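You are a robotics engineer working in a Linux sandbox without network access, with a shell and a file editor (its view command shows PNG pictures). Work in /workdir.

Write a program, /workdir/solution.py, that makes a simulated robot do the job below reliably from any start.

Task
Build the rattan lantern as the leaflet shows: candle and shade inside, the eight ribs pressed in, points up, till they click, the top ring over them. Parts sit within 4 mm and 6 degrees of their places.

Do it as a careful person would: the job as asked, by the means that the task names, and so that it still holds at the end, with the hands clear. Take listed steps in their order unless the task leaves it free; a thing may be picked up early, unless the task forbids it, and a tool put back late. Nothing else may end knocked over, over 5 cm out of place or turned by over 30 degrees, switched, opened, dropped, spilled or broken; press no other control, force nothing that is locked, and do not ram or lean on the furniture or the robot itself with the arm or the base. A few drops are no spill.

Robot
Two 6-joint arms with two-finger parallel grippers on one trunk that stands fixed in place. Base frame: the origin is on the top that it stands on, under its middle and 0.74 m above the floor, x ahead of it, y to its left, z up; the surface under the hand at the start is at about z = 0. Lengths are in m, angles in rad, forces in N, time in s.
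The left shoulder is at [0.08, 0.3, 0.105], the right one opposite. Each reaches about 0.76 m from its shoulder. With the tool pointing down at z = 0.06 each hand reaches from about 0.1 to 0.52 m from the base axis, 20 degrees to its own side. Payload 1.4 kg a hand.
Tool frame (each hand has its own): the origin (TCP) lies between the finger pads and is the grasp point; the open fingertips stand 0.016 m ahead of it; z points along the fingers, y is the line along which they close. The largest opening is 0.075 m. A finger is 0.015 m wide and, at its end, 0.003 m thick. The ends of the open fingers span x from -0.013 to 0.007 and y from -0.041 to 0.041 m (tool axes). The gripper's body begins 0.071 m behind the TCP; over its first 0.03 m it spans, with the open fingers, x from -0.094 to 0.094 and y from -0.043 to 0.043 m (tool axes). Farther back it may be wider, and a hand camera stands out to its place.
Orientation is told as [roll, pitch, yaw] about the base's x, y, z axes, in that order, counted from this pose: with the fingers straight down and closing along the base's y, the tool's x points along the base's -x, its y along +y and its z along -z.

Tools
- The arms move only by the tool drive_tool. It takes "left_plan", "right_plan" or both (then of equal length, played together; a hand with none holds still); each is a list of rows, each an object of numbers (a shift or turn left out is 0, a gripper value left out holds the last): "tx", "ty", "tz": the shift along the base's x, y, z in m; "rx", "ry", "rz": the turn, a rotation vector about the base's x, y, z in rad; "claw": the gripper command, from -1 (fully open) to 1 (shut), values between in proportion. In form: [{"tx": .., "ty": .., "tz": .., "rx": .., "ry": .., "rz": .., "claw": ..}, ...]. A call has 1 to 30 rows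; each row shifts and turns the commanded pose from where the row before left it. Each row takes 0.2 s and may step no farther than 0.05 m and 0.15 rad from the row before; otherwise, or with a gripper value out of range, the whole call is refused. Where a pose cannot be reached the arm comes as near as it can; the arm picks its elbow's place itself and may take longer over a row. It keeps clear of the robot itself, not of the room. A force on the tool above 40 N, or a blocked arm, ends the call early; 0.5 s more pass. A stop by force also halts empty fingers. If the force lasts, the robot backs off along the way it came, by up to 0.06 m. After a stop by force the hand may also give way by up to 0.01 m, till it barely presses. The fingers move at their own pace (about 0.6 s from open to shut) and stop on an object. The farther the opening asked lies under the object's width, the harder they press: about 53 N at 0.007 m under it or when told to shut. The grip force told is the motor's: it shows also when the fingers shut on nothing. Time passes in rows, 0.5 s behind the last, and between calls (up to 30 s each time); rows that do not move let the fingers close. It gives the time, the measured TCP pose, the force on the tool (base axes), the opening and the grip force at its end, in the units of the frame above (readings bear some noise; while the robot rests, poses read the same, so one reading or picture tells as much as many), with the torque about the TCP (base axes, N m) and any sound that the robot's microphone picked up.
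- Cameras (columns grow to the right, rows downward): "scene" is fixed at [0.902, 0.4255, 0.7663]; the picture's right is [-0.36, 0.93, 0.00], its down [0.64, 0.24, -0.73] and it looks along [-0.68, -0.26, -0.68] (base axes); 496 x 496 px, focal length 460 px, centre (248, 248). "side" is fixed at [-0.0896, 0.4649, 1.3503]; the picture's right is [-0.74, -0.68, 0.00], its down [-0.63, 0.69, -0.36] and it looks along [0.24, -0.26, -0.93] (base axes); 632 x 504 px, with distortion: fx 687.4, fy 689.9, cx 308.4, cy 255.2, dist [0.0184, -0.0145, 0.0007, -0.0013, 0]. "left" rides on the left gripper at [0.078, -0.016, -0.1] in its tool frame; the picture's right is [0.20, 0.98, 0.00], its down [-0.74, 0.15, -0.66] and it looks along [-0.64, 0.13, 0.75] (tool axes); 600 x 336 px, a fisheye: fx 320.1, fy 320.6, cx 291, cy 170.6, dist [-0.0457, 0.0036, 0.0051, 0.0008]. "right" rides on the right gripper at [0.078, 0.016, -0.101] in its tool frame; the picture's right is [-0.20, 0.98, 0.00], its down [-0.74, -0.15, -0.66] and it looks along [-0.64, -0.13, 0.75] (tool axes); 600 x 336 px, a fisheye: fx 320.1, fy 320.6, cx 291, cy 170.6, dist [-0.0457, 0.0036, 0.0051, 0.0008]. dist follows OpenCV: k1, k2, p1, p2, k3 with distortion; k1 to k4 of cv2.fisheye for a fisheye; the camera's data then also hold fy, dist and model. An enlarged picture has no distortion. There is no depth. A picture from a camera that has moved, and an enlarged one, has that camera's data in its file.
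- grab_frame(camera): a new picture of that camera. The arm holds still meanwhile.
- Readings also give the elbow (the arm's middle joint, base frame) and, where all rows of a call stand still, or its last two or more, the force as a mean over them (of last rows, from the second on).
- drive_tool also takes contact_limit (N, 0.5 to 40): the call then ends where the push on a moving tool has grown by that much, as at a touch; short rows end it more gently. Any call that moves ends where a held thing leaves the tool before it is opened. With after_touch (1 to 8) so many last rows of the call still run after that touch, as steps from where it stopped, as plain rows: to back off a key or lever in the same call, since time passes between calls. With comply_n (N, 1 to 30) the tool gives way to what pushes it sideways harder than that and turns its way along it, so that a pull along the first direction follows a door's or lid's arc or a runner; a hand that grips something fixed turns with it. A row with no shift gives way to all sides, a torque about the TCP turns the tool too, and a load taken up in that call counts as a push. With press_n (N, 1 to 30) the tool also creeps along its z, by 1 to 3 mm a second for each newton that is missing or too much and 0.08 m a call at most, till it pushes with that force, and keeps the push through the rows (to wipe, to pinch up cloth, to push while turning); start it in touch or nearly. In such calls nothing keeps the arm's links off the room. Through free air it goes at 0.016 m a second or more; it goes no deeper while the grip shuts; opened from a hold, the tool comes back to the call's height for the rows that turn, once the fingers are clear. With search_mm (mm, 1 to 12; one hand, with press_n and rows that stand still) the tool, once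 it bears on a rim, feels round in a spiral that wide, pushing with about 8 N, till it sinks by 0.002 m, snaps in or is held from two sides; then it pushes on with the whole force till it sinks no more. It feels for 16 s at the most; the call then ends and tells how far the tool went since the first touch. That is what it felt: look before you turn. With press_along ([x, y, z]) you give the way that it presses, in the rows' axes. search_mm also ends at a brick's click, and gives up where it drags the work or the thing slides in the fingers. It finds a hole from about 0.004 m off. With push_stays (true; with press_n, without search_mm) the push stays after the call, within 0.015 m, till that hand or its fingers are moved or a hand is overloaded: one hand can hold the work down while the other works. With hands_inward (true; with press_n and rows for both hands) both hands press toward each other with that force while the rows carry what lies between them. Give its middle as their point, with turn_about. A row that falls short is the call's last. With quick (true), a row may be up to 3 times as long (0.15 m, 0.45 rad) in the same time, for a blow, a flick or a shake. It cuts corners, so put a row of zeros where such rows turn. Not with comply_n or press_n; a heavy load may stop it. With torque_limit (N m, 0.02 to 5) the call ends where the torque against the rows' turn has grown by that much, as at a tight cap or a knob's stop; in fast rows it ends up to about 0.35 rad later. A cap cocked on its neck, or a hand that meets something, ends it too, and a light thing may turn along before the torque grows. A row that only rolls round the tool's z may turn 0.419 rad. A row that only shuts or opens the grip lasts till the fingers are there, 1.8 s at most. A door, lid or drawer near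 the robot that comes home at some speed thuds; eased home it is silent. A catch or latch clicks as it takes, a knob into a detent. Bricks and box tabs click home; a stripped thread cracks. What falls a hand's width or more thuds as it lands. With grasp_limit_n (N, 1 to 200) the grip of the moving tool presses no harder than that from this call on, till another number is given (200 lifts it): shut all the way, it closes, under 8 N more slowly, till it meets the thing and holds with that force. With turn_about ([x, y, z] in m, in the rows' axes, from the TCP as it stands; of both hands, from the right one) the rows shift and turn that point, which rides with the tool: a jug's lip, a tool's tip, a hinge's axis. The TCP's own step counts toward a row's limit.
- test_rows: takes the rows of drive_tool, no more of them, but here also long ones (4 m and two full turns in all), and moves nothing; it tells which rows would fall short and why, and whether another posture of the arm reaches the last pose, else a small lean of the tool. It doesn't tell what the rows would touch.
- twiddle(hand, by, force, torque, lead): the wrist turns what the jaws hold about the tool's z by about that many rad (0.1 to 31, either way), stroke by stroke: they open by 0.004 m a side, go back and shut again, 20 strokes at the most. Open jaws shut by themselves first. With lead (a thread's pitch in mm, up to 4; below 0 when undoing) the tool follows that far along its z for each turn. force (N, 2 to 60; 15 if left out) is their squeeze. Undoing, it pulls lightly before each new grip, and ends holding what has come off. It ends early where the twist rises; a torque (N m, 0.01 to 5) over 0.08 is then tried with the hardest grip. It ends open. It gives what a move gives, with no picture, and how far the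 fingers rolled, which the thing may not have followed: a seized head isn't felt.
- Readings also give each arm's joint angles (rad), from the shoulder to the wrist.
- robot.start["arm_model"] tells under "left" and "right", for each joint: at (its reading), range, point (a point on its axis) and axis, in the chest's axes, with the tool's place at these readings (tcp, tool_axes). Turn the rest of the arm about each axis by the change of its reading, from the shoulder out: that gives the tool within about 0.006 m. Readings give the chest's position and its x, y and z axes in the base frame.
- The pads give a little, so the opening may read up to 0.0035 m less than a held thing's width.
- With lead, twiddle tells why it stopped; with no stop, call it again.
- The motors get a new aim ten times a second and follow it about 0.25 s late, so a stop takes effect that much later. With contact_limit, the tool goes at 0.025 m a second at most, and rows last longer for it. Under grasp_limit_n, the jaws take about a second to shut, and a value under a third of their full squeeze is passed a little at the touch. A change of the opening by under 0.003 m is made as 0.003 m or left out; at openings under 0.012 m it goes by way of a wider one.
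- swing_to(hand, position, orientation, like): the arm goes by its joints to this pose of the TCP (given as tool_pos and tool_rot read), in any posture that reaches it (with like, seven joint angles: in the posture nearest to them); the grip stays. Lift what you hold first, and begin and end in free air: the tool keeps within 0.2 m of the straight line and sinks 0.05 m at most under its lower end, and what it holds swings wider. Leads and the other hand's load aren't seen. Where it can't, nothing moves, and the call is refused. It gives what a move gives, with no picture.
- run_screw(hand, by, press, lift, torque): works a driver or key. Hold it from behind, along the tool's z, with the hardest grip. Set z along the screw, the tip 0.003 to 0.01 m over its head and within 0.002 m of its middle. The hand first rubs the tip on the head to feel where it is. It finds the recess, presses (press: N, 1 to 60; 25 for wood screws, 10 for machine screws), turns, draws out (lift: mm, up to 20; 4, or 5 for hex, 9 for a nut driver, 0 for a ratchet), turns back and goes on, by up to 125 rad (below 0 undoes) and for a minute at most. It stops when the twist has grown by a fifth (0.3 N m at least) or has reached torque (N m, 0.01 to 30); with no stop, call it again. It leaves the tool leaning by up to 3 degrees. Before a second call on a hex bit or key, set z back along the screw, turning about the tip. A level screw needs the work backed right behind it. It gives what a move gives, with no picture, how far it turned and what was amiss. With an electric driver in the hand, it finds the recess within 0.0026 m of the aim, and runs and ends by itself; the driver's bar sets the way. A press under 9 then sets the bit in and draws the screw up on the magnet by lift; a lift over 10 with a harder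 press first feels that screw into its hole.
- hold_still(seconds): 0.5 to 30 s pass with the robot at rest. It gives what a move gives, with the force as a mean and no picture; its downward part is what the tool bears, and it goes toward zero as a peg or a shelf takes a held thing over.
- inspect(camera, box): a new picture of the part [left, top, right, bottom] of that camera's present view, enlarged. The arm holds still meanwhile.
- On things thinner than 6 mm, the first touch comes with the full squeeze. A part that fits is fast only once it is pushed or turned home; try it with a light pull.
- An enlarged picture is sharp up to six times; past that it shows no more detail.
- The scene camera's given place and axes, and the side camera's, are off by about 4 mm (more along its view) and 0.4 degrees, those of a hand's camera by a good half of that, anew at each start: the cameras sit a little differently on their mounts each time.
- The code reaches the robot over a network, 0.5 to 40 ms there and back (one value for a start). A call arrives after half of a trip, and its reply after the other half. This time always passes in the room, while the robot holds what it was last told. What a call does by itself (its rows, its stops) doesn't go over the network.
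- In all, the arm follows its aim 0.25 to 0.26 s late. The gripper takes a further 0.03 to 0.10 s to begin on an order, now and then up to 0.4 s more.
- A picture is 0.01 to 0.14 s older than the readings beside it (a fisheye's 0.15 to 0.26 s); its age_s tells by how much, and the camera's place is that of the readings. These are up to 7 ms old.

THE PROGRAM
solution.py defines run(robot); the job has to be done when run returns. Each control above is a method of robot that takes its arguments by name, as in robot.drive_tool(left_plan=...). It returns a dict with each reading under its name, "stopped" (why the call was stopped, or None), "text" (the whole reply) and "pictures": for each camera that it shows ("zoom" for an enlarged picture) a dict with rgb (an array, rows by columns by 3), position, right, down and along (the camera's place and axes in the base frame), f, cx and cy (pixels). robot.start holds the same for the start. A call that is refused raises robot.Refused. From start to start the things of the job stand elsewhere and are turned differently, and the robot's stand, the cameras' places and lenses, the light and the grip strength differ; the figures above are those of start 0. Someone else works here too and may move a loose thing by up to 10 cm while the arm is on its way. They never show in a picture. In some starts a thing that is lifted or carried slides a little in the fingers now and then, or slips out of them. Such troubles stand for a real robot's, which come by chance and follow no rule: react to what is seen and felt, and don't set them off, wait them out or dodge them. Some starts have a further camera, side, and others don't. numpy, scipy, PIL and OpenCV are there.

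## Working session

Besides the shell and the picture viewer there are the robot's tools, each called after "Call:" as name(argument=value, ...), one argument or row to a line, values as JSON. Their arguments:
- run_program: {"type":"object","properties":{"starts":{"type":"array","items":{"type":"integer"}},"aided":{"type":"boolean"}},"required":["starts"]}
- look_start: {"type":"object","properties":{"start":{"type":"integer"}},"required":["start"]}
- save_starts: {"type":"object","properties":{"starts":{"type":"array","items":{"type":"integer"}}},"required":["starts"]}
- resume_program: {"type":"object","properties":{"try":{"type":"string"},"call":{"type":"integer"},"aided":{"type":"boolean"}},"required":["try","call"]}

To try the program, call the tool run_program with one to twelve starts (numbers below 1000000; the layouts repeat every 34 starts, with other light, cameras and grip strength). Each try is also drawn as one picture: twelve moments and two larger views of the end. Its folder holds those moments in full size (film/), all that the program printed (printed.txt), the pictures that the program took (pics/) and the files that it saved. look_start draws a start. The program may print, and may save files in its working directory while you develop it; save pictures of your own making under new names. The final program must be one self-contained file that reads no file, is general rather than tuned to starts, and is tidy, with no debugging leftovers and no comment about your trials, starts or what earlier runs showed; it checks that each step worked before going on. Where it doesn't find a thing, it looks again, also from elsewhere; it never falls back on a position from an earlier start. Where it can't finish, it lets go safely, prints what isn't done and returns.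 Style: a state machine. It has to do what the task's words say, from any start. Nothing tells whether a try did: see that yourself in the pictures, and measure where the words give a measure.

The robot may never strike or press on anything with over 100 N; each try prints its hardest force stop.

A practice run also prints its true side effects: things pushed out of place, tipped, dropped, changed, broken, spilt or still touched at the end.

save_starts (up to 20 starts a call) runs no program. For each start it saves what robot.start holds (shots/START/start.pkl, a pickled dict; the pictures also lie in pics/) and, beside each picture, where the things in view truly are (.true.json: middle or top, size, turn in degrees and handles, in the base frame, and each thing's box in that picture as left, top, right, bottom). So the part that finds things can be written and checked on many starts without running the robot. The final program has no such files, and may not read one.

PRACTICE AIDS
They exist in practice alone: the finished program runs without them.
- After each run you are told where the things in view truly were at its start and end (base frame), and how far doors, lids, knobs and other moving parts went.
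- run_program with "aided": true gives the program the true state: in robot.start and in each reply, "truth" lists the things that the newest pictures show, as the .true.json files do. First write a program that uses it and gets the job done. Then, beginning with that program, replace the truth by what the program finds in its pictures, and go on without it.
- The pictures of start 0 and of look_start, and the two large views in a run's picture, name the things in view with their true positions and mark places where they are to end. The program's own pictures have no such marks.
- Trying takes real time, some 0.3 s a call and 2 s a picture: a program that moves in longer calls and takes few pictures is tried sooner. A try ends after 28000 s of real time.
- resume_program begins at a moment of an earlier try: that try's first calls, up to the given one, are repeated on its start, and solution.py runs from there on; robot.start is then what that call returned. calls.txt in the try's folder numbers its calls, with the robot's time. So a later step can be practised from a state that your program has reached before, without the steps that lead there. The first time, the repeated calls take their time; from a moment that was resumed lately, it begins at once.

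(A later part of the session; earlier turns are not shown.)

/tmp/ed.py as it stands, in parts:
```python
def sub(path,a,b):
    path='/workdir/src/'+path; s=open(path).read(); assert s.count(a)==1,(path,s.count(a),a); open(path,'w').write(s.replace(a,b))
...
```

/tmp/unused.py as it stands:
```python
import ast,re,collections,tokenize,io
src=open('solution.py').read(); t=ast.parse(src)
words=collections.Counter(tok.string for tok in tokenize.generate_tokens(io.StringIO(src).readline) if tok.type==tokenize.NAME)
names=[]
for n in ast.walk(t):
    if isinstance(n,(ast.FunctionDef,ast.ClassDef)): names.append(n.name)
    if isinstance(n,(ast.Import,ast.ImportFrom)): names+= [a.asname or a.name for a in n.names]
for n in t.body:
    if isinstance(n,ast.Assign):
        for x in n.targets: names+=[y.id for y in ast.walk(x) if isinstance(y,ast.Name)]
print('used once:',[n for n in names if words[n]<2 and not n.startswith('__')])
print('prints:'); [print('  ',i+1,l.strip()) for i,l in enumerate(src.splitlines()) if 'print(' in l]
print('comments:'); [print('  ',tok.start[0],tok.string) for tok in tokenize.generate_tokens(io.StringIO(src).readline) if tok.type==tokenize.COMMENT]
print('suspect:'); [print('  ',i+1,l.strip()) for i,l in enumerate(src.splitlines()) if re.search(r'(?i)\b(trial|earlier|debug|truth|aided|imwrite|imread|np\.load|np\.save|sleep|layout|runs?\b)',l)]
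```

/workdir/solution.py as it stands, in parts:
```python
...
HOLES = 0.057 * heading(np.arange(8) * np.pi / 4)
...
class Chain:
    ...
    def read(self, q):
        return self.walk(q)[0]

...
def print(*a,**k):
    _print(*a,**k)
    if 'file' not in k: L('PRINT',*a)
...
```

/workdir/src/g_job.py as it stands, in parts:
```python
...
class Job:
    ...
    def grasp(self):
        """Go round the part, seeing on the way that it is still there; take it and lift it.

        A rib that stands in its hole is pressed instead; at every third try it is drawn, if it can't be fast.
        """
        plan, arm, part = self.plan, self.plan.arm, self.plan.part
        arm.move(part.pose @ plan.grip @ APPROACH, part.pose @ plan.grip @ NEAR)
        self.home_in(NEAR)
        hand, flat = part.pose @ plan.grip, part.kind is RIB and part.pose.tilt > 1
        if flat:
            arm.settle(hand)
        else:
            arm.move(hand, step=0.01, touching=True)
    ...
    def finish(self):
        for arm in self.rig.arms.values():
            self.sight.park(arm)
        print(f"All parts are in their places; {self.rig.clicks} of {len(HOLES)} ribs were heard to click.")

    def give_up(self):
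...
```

View /workdir/runs/060_start103/film.png

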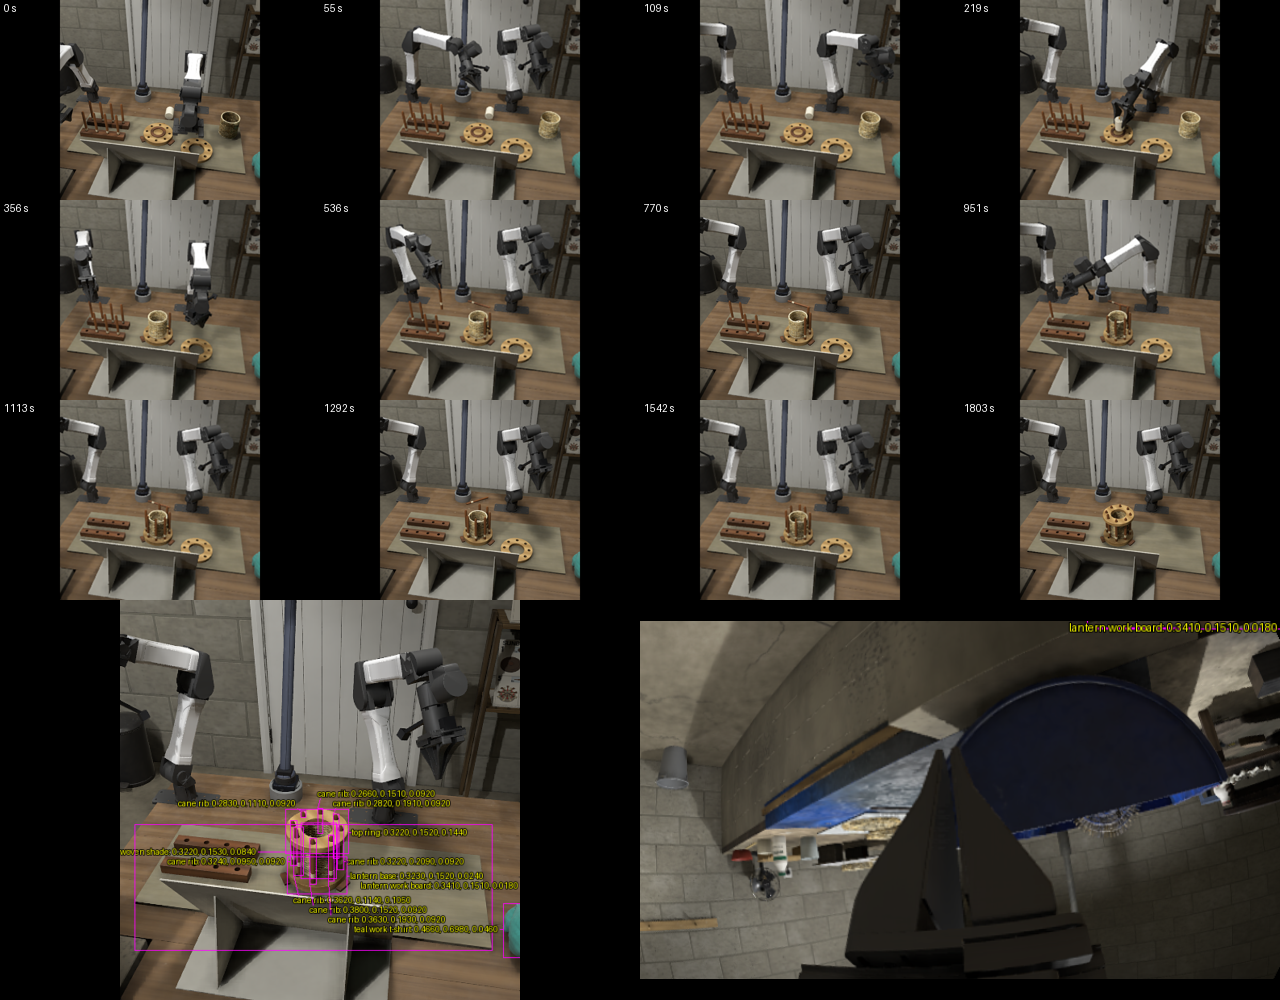

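```bash
cd /workdir && sed -n 1556,1636p runs/060_start103/log.txt | cut -c1-190; grep -l " pop " runs/0[45]*/log.txt | wc -l; ls runs/0[45]*/log.txt | wc -l; for f in $(grep -l " pop " runs/0[456]*/log.txt); do echo $f $(grep -E "STATE|!! .* (pop|snap)" $f | awk '/STATE/{st=$(NF-3)" "$(NF-2)} / pop/{printf "pop[%s] ", st}'); done
```

```text
[1396 c1550]    f570 ring 0.79 le130/165 at [395.4, 342.9, 7.7] d [-1.1, 0.2, 1.4] tilt [-0.2, -0.5] sd [0.4, 0.4, 0.4, 2.5]
[1396 c1550]   refind False 1.8
[1398 c1553]    mv l err [-2.9, -0.3, -1.8] lag [2.7, 5.9, -3.5, -8.1, 2.8, 6.7] F [1.0, 1.0, -1.3] 
[1398 c1553] STATE carry ring left w36.9
[1400 c1555]    tr l True to [281.5, 113.1, 204.5] err [-2.6, 2.9, 0.7]
[1404 c1557]    tr r True to [421.5, 44.3, 390.7] err [1.5, -1.0, -3.3]
[1404 c1557] STATE align ring left w36.9
[1404 c1558]    f571 shape 0.78 sc178/229 eye 22.4 22.6
[1406 c1559]    f572 shape 0.67 ri125/187 eye 8.0 21.6
[1407 c1560]    f573 shape 0.75 le59/79 eye 2.5 21.1
[1408 c1560]    f574 ring 0.70 sc115/162 ri119/168 le112/162 at [313.4, 153.2, 187.4] d [-4.9, -0.7, 0.3] tilt [0.2, -0.2] sd [0.2, 0.2, 0.2, 1.6]
[1408 c1560]   miss rtz [-3.7, 0.8, 0.6] turn 1.4
[1409 c1562]    mv l err [-3.1, 0.9, 0.2] lag [-1.4, 2.4, 0.5, -8.5, 3.0, 1.3] F [0.7, -0.3, -0.2] 
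[1410 c1563]    f575 shape 0.75 sc172/229 eye 22.0 22.4
[1412 c1564]    f576 shape 0.64 ri118/186 eye 8.6 22.4
[1413 c1565]    f577 shape 0.66 le64/97 eye 3.2 23.6
[1414 c1565]    f578 ring 0.66 sc104/160 ri112/170 le109/161 at [317.6, 152.1, 171.4] d [-0.4, -0.1, -0.2] tilt [0.5, -0.2] sd [0.2, 0.2, 0.2, 1.4]
[1414 c1565]   miss rtz [-3.0, -0.8, 0.1] turn 0.7
[1415 c1567]    mv l err [-0.7, 1.7, 0.2] lag [1.0, 4.6, 0.1, -12.5, 3.6, 1.2] F [0.2, 0.6, -0.7] 
[1416 c1568]    f579 shape 0.78 sc178/229 eye 21.9 22.4
[1417 c1569]    f580 shape 0.63 ri117/187 eye 7.7 21.0
[1418 c1570]    f581 shape 0.63 le56/90 eye 3.0 26.2
[1419 c1570]    f582 ring 0.69 sc108/159 ri121/170 le107/161 at [319.8, 152.4, 171.6] d [-0.2, -0.9, -0.1] tilt [0.1, -0.1] sd [0.2, 0.2, 0.2, 1.4]
[1419 c1570]   miss rtz [-1.7, 1.1, 0.2] turn 0.2
[1420 c1572]    mv l err [0.1, 0.7, 0.3] lag [3.0, 3.6, 2.4, -15.7, 4.6, 1.9] F [0.6, -1.1, -1.2] 
[1421 c1573]    f583 shape 0.76 sc172/229 eye 22.1 22.6
[1423 c1574]    f584 shape 0.68 ri126/186 eye 8.3 21.5
[1424 c1575]    f585 shape 0.66 le57/87 eye 3.0 24.3
[1425 c1575]    f586 ring 0.70 sc112/159 ri124/170 le106/161 at [320.9, 152.3, 172.0] d [-0.1, 0.1, 0.2] tilt [0.1, -0.1] sd [0.2, 0.2, 0.2, 1.4]
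[1425 c1575]   miss rtz [-0.3, 0.7, 0.3] turn 0.1
[1425 c1575] STATE insert ring left w36.9
[1426 c1577]    mv l err [-0.4, 0.8, -0.1] lag [3.9, 4.7, 1.7, -17.1, 4.5, 1.4] F [0.8, -1.3, 0.3] 
[1427 c1579]    mv l err [2.5, -0.1, 3.1] lag [1.4, 5.4, 7.5, -15.3, -5.7, 2.8] F [-0.4, 0.9, 6.6] 
[1428 c1581]    !! left pop None [-2.5, 0.0, 4.9] 
[1428 c1581]    mv l err [1.5, -0.4, 0.4] lag [3.0, 5.4, 7.4, -11.2, -4.0, 8.5] F [-2.5, 0.0, 4.9] 
[1429 c1583]    mv l err [1.3, -0.4, 0.5] lag [4.4, 7.0, 5.6, -5.6, -2.2, 14.0] F [-0.3, -0.8, 5.8] 
[1429 c1585]    mv l err [1.4, -0.4, -0.0] lag [7.7, 9.5, 1.4, 2.6, 2.4, 18.0] F [0.4, -1.4, 4.4] 
[1430 c1587]    !! left snap None [-2.1, 0.3, 9.2] 
[1430 c1587]    mv l err [0.9, -1.5, 3.2] lag [5.4, 11.7, 5.8, 4.5, 0.2, 15.8] F [-2.1, 0.3, 9.2] 
[1431 c1589]    mv l err [1.6, -1.8, 3.5] lag [-0.5, 17.9, 6.0, 13.4, -9.3, 13.6] F [-6.4, -1.1, 17.3] 
[1433 c1591]    !! left pop None [1.1, -0.8, 1.3] 
[1433 c1591]    mv l err [-0.7, -1.3, -4.9] lag [-1.1, 12.7, -1.2, 17.8, -5.8, 6.9] F [1.1, -0.8, 1.3] 
[1434 c1592]    f587 shape 0.65 sc148/229 eye 18.4 18.0
[1437 c1593]    f588 shape 0.65 ri121/186 eye 5.5 17.1
[1438 c1594]    f589 shape 0.72 le53/75 eye 1.5 20.7
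[1439 c1594]    f590 ring 0.70 sc106/153 ri118/161 le108/162 at [320.0, 151.8, 169.3] d [0.2, 1.5, 3.1] tilt [8.4, -9.1] sd [0.2, 0.2, 0.2, 1.6]
[1439 c1594]   miss rtz [-0.5, -1.6, -5.3] turn 12.5
[1443 c1596]    mv l err [0.8, 1.5, -1.6] lag [2.9, 8.4, 0.3, 13.8, -4.6, 12.7] F [0.0, 0.6, 5.3] 
[1444 c1598]    mv l err [-0.7, 1.3, -1.2] lag [3.6, 9.6, -2.1, 11.3, -5.3, 14.8] F [0.9, 0.4, 1.8] 
[1445 c1600]    mv l err [-1.6, 1.6, -1.7] lag [3.0, 7.7, -0.8, 1.9, -7.3, 15.4] F [0.5, -0.2, 1.5] 
[1446 c1602]    mv l err [1.8, -1.6, 3.0] lag [2.1, 10.4, 0.1, 10.2, -7.9, 15.9] F [0.9, 0.2, 5.3] 
[1447 c1604]    mv l err [1.5, -1.0, 0.4] lag [1.6, 9.8, -0.8, 16.7, -8.6, 18.1] F [-1.3, 1.3, 3.7] 
[1447 c1606]    mv l err [0.8, 0.1, 0.5] lag [3.2, 12.2, -3.3, 21.4, -8.2, 17.7] F [1.8, -0.5, 5.8] 
[1448 c1608]    mv l err [1.3, -0.5, 3.5] lag [3.9, 13.4, 2.5, 21.4, -8.3, 18.5] F [0.4, -1.3, 5.9] 
[1449 c1610]    !! left pop None [0.3, -1.1, 5.4] 
[1449 c1610]    mv l err [0.5, -0.6, 1.4] lag [5.3, 15.8, 1.8, 25.5, -4.5, 19.9] F [0.3, -1.1, 5.4] 
[1450 c1612]    mv l err [-0.2, -1.2, 1.4] lag [4.3, 17.5, 2.2, 27.8, -2.1, 18.5] F [-0.7, -0.1, 5.2] 
[1451 c1614]    !! left pop None [-3.2, -0.1, 13.8] 
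[1451 c1614]    mv l err [1.4, -1.4, 2.9] lag [1.7, 19.0, 5.2, 32.4, -6.1, 17.6] F [-3.2, -0.1, 13.8] 
[1451 c1616]    mv l err [1.4, -1.2, 1.6] lag [0.7, 19.6, 5.7, 38.3, -6.9, 19.6] F [-2.0, 0.2, 15.2] 
[1452 c1618]    !! left snap None [-3.8, 1.1, 6.6] 
[1452 c1618]    mv l err [1.3, -1.3, -1.0] lag [1.5, 20.7, -1.4, 40.0, -5.3, 16.8] F [-3.8, 1.1, 6.6] 
[1453 c1620]    mv l err [1.0, -2.4, 2.5] lag [-0.8, 19.1, 3.3, 40.0, -5.0, 12.8] F [-3.8, 1.9, 8.8] 
[1454 c1622]    mv l err [1.3, -1.6, 1.7] lag [-1.9, 18.7, 5.1, 40.0, -5.1, 11.2] F [-3.1, 1.4, 8.8] 
[1455 c1624]    mv l err [1.7, -1.1, 1.3] lag [-0.2, 18.7, 5.2, 40.0, -2.9, 10.5] F [-4.6, -0.7, 10.0] 
[1456 c1626]    mv l err [1.7, -1.4, 2.5] lag [-0.2, 18.7, 5.2, 40.0, -2.9, 10.5] F [-5.9, 0.6, 13.0]  part rtz [2.4, -0.4, 3.2]
[1457 c1628]    mv l err [1.7, -1.5, 2.2] lag [-0.2, 18.7, 5.2, 40.0, -2.9, 10.5] F [-5.1, 0.0, 12.6]  part rtz [2.4, -0.4, 2.9]
[1457 c1630]    mv l err [1.7, -1.6, 2.1] lag [-0.2, 18.7, 5.2, 40.0, -2.9, 10.5] F [-4.7, 0.4, 12.0]  part rtz [2.5, -0.5, 2.8]
[1457 c1630] STATE release ring left w37.0
[1459 c1633]    mv l err [-7.3, 3.8, -10.4] lag [-0.4, 10.4, -1.9, 15.1, 2.0, 6.7] F [-0.6, 1.3, -2.2] 
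[1461 c1636]    tr l True to [250.3, 409.7, 280.0] err [-1.8, 0.7, 0.3]
[1461 c1636] STATE check ring left w4.5
[1462 c1637]    f591 shape 0.64 sc142/225 eye 15.8 14.2
[1463 c1638]    f592 shape 0.65 ri112/172 eye 5.0 11.7
[1463 c1639]    f593 shape 0.74 si32/43 eye 27.1 11.5
[1464 c1639]    f594 ring 0.56 sc68/120 ri71/121 si22/45 at [319.9, 152.1, 135.7] d [-1.1, 0.8, 0.2] tilt [0.1, 0.0] sd [0.2, 0.2, 0.2, 2.3]
[1464 c1639] STATE choose 
[1464 c1639] STATE finish ring left w4.5
[1465 c1641]    tr l True to [250.3, 409.7, 280.0] err [-1.8, 0.8, 0.3]
[1468 c1643]    tr r True to [250.3, -410.3, 280.0] err [-0.3, -0.7, -1.1]
[1468 c1643] PRINT All parts are in their places; 1 of 8 ribs were heard to click.
9
89
runs/048_start5100/log.txt pop[grasp rib] pop[grasp rib]
runs/048_start5124/log.txt pop[grasp rib]
runs/050_start3429/log.txt pop[press rib]
runs/054_start3426/log.txt pop[release rib]
runs/054_start5104/log.txt pop[grasp rib]
runs/054_start5120/log.txt pop[grasp rib]
runs/059_start47/log.txt pop[press rib] pop[carry rib] pop[lay_aside rib] pop[approach rib] pop[lay_aside rib]
runs/059_start68/log.txt pop[grasp rib] pop[grasp rib] pop[grasp rib]
runs/059_start89/log.txt pop[insert ring]
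runs/060_start103/log.txt pop[grasp rib] pop[grasp rib] pop[insert ring] pop[insert ring] pop[insert ring] pop[insert ring]
runs/060_start110/log.txt pop[press rib] pop[grasp rib]
runs/060_start117/log.txt pop[grasp rib] pop[grasp rib]
runs/060_start96/log.txt pop[press rib] pop[grasp rib]
```

```bash
cd /workdir && for f in runs/048_start5100 runs/048_start5124 runs/050_start3429 runs/054_start3426 runs/054_start5104 runs/054_start5120; do echo == $f; grep -E "plan c|PRINT|!! .* (pop|snap)|STATE (grasp|press|release|insert)" $f/log.txt | grep -B4 -A6 " pop " | cut -c1-140; done
```

```text
== runs/048_start5100
[1203 c732]    !! left snap None [-3.3, 2.3, 17.1] 
[1205 c734] STATE release rib left w10.5
[1208 c737]   plan c5.2 left part [136.5, 61.8, 7.5] lean 65 lift 0.12 goal [-57.0, 0.0, 8.5] seat True q [65.0, -46.0, 145.0, 30.0, 138.0, 
[1224 c752] STATE grasp rib left w32.3
[1227 c757]    !! left pop None [-0.4, 1.6, 0.7] 
[1228 c759]    !! left snap None [-4.6, 3.1, 4.4] 
[1229 c761]    !! left pop None [-0.9, 1.7, 3.7] 
[1230 c763]    !! left snap None [-3.5, 6.7, 8.7] 
[1269 c808] STATE insert rib left w10.5
[1271 c812] STATE press rib left w10.5
[1275 c820]    !! left snap None [-3.3, 1.0, 16.1] 
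[1276 c822] STATE release rib left w10.5
[1290 c825]   plan c4.4 left part [165.2, 103.7, 7.4] lean 90 lift 0.12 goal [11.1, 309.7, 5.8] seat False q [-26.0, 14.0, 112.0, 51.0, 93.0
== runs/048_start5124
[1468 c948] PRINT DROP rib carry 28 30 [23.0, -95.0, 88.0]
[1468 c949] PRINT carry: dropped
[1498 c975]   plan c5.1 left part [338.9, 55.5, 6.0] lean 52 lift 0.12 goal [0.1, -57.0, 8.5] seat True q [26.0, -15.0, 122.0, 31.0, 57.0, -
[1506 c982] STATE grasp rib left w32.3
[1510 c987]    !! left pop None [0.9, -2.3, 3.0] 
[1511 c988] PRINT grasp: the rib is not where it was seen
[1553 c1016]   plan c6.7 right part [339.4, 54.9, 23.2] lean 130 lift 0.12 goal [-147.2, -77.8, 5.8] seat False q [68.0, 18.0, 111.0, 31.0, 
[1565 c1023] STATE grasp rib right w32.0
[1583 c1063] PRINT The rib is laid down, to be taken anew.
[1596 c1063]   plan c4.6 right part [176.6, 70.3, 14.8] lean 80 lift 0.08 goal [0.1, -57.0, 8.5] seat True q [44.0, 4.0, 130.0, -32.0, 54.0,
[1604 c1071] STATE grasp rib right w32.0
== runs/050_start3429
[   0 c782] STATE insert rib left w10.9
[  46 c827] STATE press rib left w10.6
[  50 c835]    !! left snap None [0.9, 0.2, 19.0] 
[  52 c837]    !! left pop None [-5.7, 7.0, 10.2] 
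[  52 c837] STATE release rib left w10.9
[  58 c844]   plan c2.4 right part [20.1, 58.7, 5.6] lean 55 lift 0.12 goal [-40.4, -40.2, 8.5] seat True q [59.0, -16.0, 126.0, 14.0, 97.0,
[  69 c855] STATE grasp rib right w32.3
[ 101 c902] STATE insert rib right w10.6
[ 129 c943] STATE press rib right w10.6
[ 134 c953]    !! right snap None [-3.0, -3.3, 18.7] 
== runs/054_start3426
[1064 c942]   plan c9.5 right part [272.1, 208.7, 17.5] lean 52 lift 0.08 goal [0.2, 57.0, 8.5] seat True q [64.0, 26.0, 78.0, 24.0, 78.0, -
[1072 c949] STATE grasp rib right w32.4
[1077 c956] STATE press rib right w10.8
[1085 c972] STATE release rib right w10.8
[1086 c973]    !! right pop None [0.0, 0.3, 4.2] 
[1087 c975]    !! right snap None [0.1, -0.1, 0.0] 
[1092 c981]   plan c0.9 left part [337.2, 320.8, 8.7] lean 30 lift 0.12 goal [0.0, 0.0, 126.5] seat True q [21.0, -20.0, 117.0, 54.0, 86.0, 
[1100 c988] STATE grasp ring left w58.1
[1143 c1023] STATE insert ring left w37.5
[1149 c1035] STATE release ring left w37.5
[1160 c1048] PRINT All parts are in their places; 7 of 8 ribs were heard to click.
== runs/054_start5104
[1078 c926] PRINT FAKE
[1078 c926] PRINT A rib's click is missing.
[1079 c926]   plan c7.1 right part [276.1, 117.0, 17.5] lean 55 lift 0.12 goal [-40.5, -40.2, 8.5] seat True q [67.0, 5.0, 108.0, 14.0, 104.
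[1087 c934] STATE grasp rib right w32.0
[1092 c941]    !! right pop None [-0.1, 0.0, -0.4] 
[1092 c941] STATE press rib right w10.6
[1097 c949]    !! right snap None [-1.9, -3.1, 16.2] 
[1102 c957] STATE release rib right w10.6
[1109 c965] PRINT A rib's click is missing.
[1110 c965]   plan c7.5 right part [316.3, 100.2, 17.5] lean 55 lift 0.12 goal [-0.2, -57.0, 8.5] seat True q [47.0, 12.0, 98.0, 23.0, 56.0,
[1119 c972] STATE grasp rib right w32.3
== runs/054_start5120
[ 962 c805] STATE release rib left w10.6
[ 971 c815] PRINT A rib's click is missing.
[ 972 c815]   plan c8.7 right part [359.5, 186.9, 17.5] lean 52 lift 0.05 goal [40.2, 40.4, 8.5] seat True q [62.0, 33.0, 69.0, 29.0, 107.0,
[ 978 c822] STATE grasp rib right w32.3
[ 982 c829]    !! right pop None [0.0, 0.4, 1.6] 
[ 982 c829] STATE press rib right w10.6
[ 983 c833]    !! right snap None [-0.9, 1.1, 9.6] 
[ 990 c845] STATE release rib right w10.6
[ 998 c855] PRINT A rib's click is missing.
[ 999 c855]   plan c8.7 right part [319.1, 203.5, 17.5] lean 52 lift 0.05 goal [-0.1, 57.0, 8.5] seat True q [59.0, 31.0, 71.0, 28.0, 73.0, 
[1007 c862] STATE grasp rib right w32.0
```

```bash
cd /workdir && cat > /tmp/e3.py <<'EOF'
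exec(open('/tmp/ed.py').read())
sub('g_job.py','''        A rib that stands in its hole is pressed instead; at every third try it is drawn, if it can't be fast.
''','''        A rib that stands in its hole is pressed instead, but drawn at every third try unless it may be fast.
''')
sub('g_job.py','''        print(f"All parts are in their places; {self.rig.clicks} of {len(HOLES)} ribs were heard to click.")
''','''        lacking = len(HOLES) - self.rig.clicks
        print(f"All parts are put in, but {lacking} of the ribs may be out of their click." if lacking > 0
              else "The lantern is built, and all its ribs were heard to click.")
''')
EOF
python /tmp/e3.py; ./build.sh; awk 'length>109' solution.py; python /tmp/unused.py; python -c "import ast;ast.parse(open('solution.py').read())"; python -m pyflakes solution.py 2>&1 | head; sed -n 1,30p solution.py; grep -n "open(\|pickle\|_OPT\|truth" solution.py; rm -rf /tmp/src_061; cp -r src /tmp/src_061; cp solution.py /tmp/solution_061.py
```

```text
used once: []
prints:
   2154 print(text)
   2343 print("The rib is left as it stands; it may be fast, and a pull would lift the lantern.")
   2513 print(f"All parts are put in, but {lacking} of the ribs may be out of their click." if lacking > 0
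   2532 print("Not done:", ", ".join(left) or "drawing the hands back")
comments:
   26 # ---------------------------------------------------------------- geometry
   149 # ---------------------------------------------------------------- solids
   150 # Each tells how far points lie from it, and which points it hides from an eye.
   226 # ---------------------------------------------------------------- pictures
   228 # Mixes of the logarithms of red, green and blue.
   330 # ---------------------------------------------------------------- fitting outlines
   507 # Each pose is tried with several shifts of each camera, and keeps the best of them.
   576 # ---------------------------------------------------------------- the kit
   577 # A part's pose is the middle of its underside, with z along its axis.
   731 # ---------------------------------------------------------------- finding parts
   862 # ---------------------------------------------------------------- arm model
   1054 # ---------------------------------------------------------------- driving and looking
   1060 # Balls that fill a finger (x, z, radius) and the rest of the hand (x, y, z, radius), in mm.
   1285 # A stop by force can leave the robot's own aim apart from ours; that shows only in free air.
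   1435 # ---------------------------------------------------------------- what is where, and how to move it
   1806 # ---------------------------------------------------------------- looking for and at parts
   2118 # ---------------------------------------------------------------- the job
   2158 # What is in the hand
   2303 # States
suspect:
   1580 """Ribs that stand on the board stand in a rack, which runs on to the next of them."""
   2145 def run(self, state):
   2535 def run(robot):
   2537 job.run(job.begin)
python3.13: No module named pyflakes
"""Builds the rattan lantern: the candle, the shade, the eight ribs and the top ring, in this order.

The motors' readings are too rough for the fits, so the lantern's base serves as the measure. Each
hand camera looks at it from several sides, which gives the arm's errors. Parts are found by their
colours and placed by fitting their outlines. While one arm holds a part over its seat, the other
watches, and the aim is mended till part and seat line up. Job, at the end, is the state machine.
"""
from contextlib import suppress
from copy import copy
from dataclasses import dataclass
from functools import cached_property
from itertools import product, takewhile
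from typing import Callable

import cv2
import numpy as np
from scipy.sparse.csgraph import dijkstra

AHEAD, LEFT, UP = np.eye(3)
TOOL_DOWN = np.diag([-1.0, 1.0, -1.0])
CROSSING = -np.cross(np.eye(3)[:, None], np.eye(3)).reshape(3, 9)
rad = np.radians
norm = np.linalg.norm


# ---------------------------------------------------------------- geometry

def turn(v):
    """Rotation matrix of a rotation vector, or of each in an array."""
    v = np.asarray(v, float)
2476:    def reopen(self):
```

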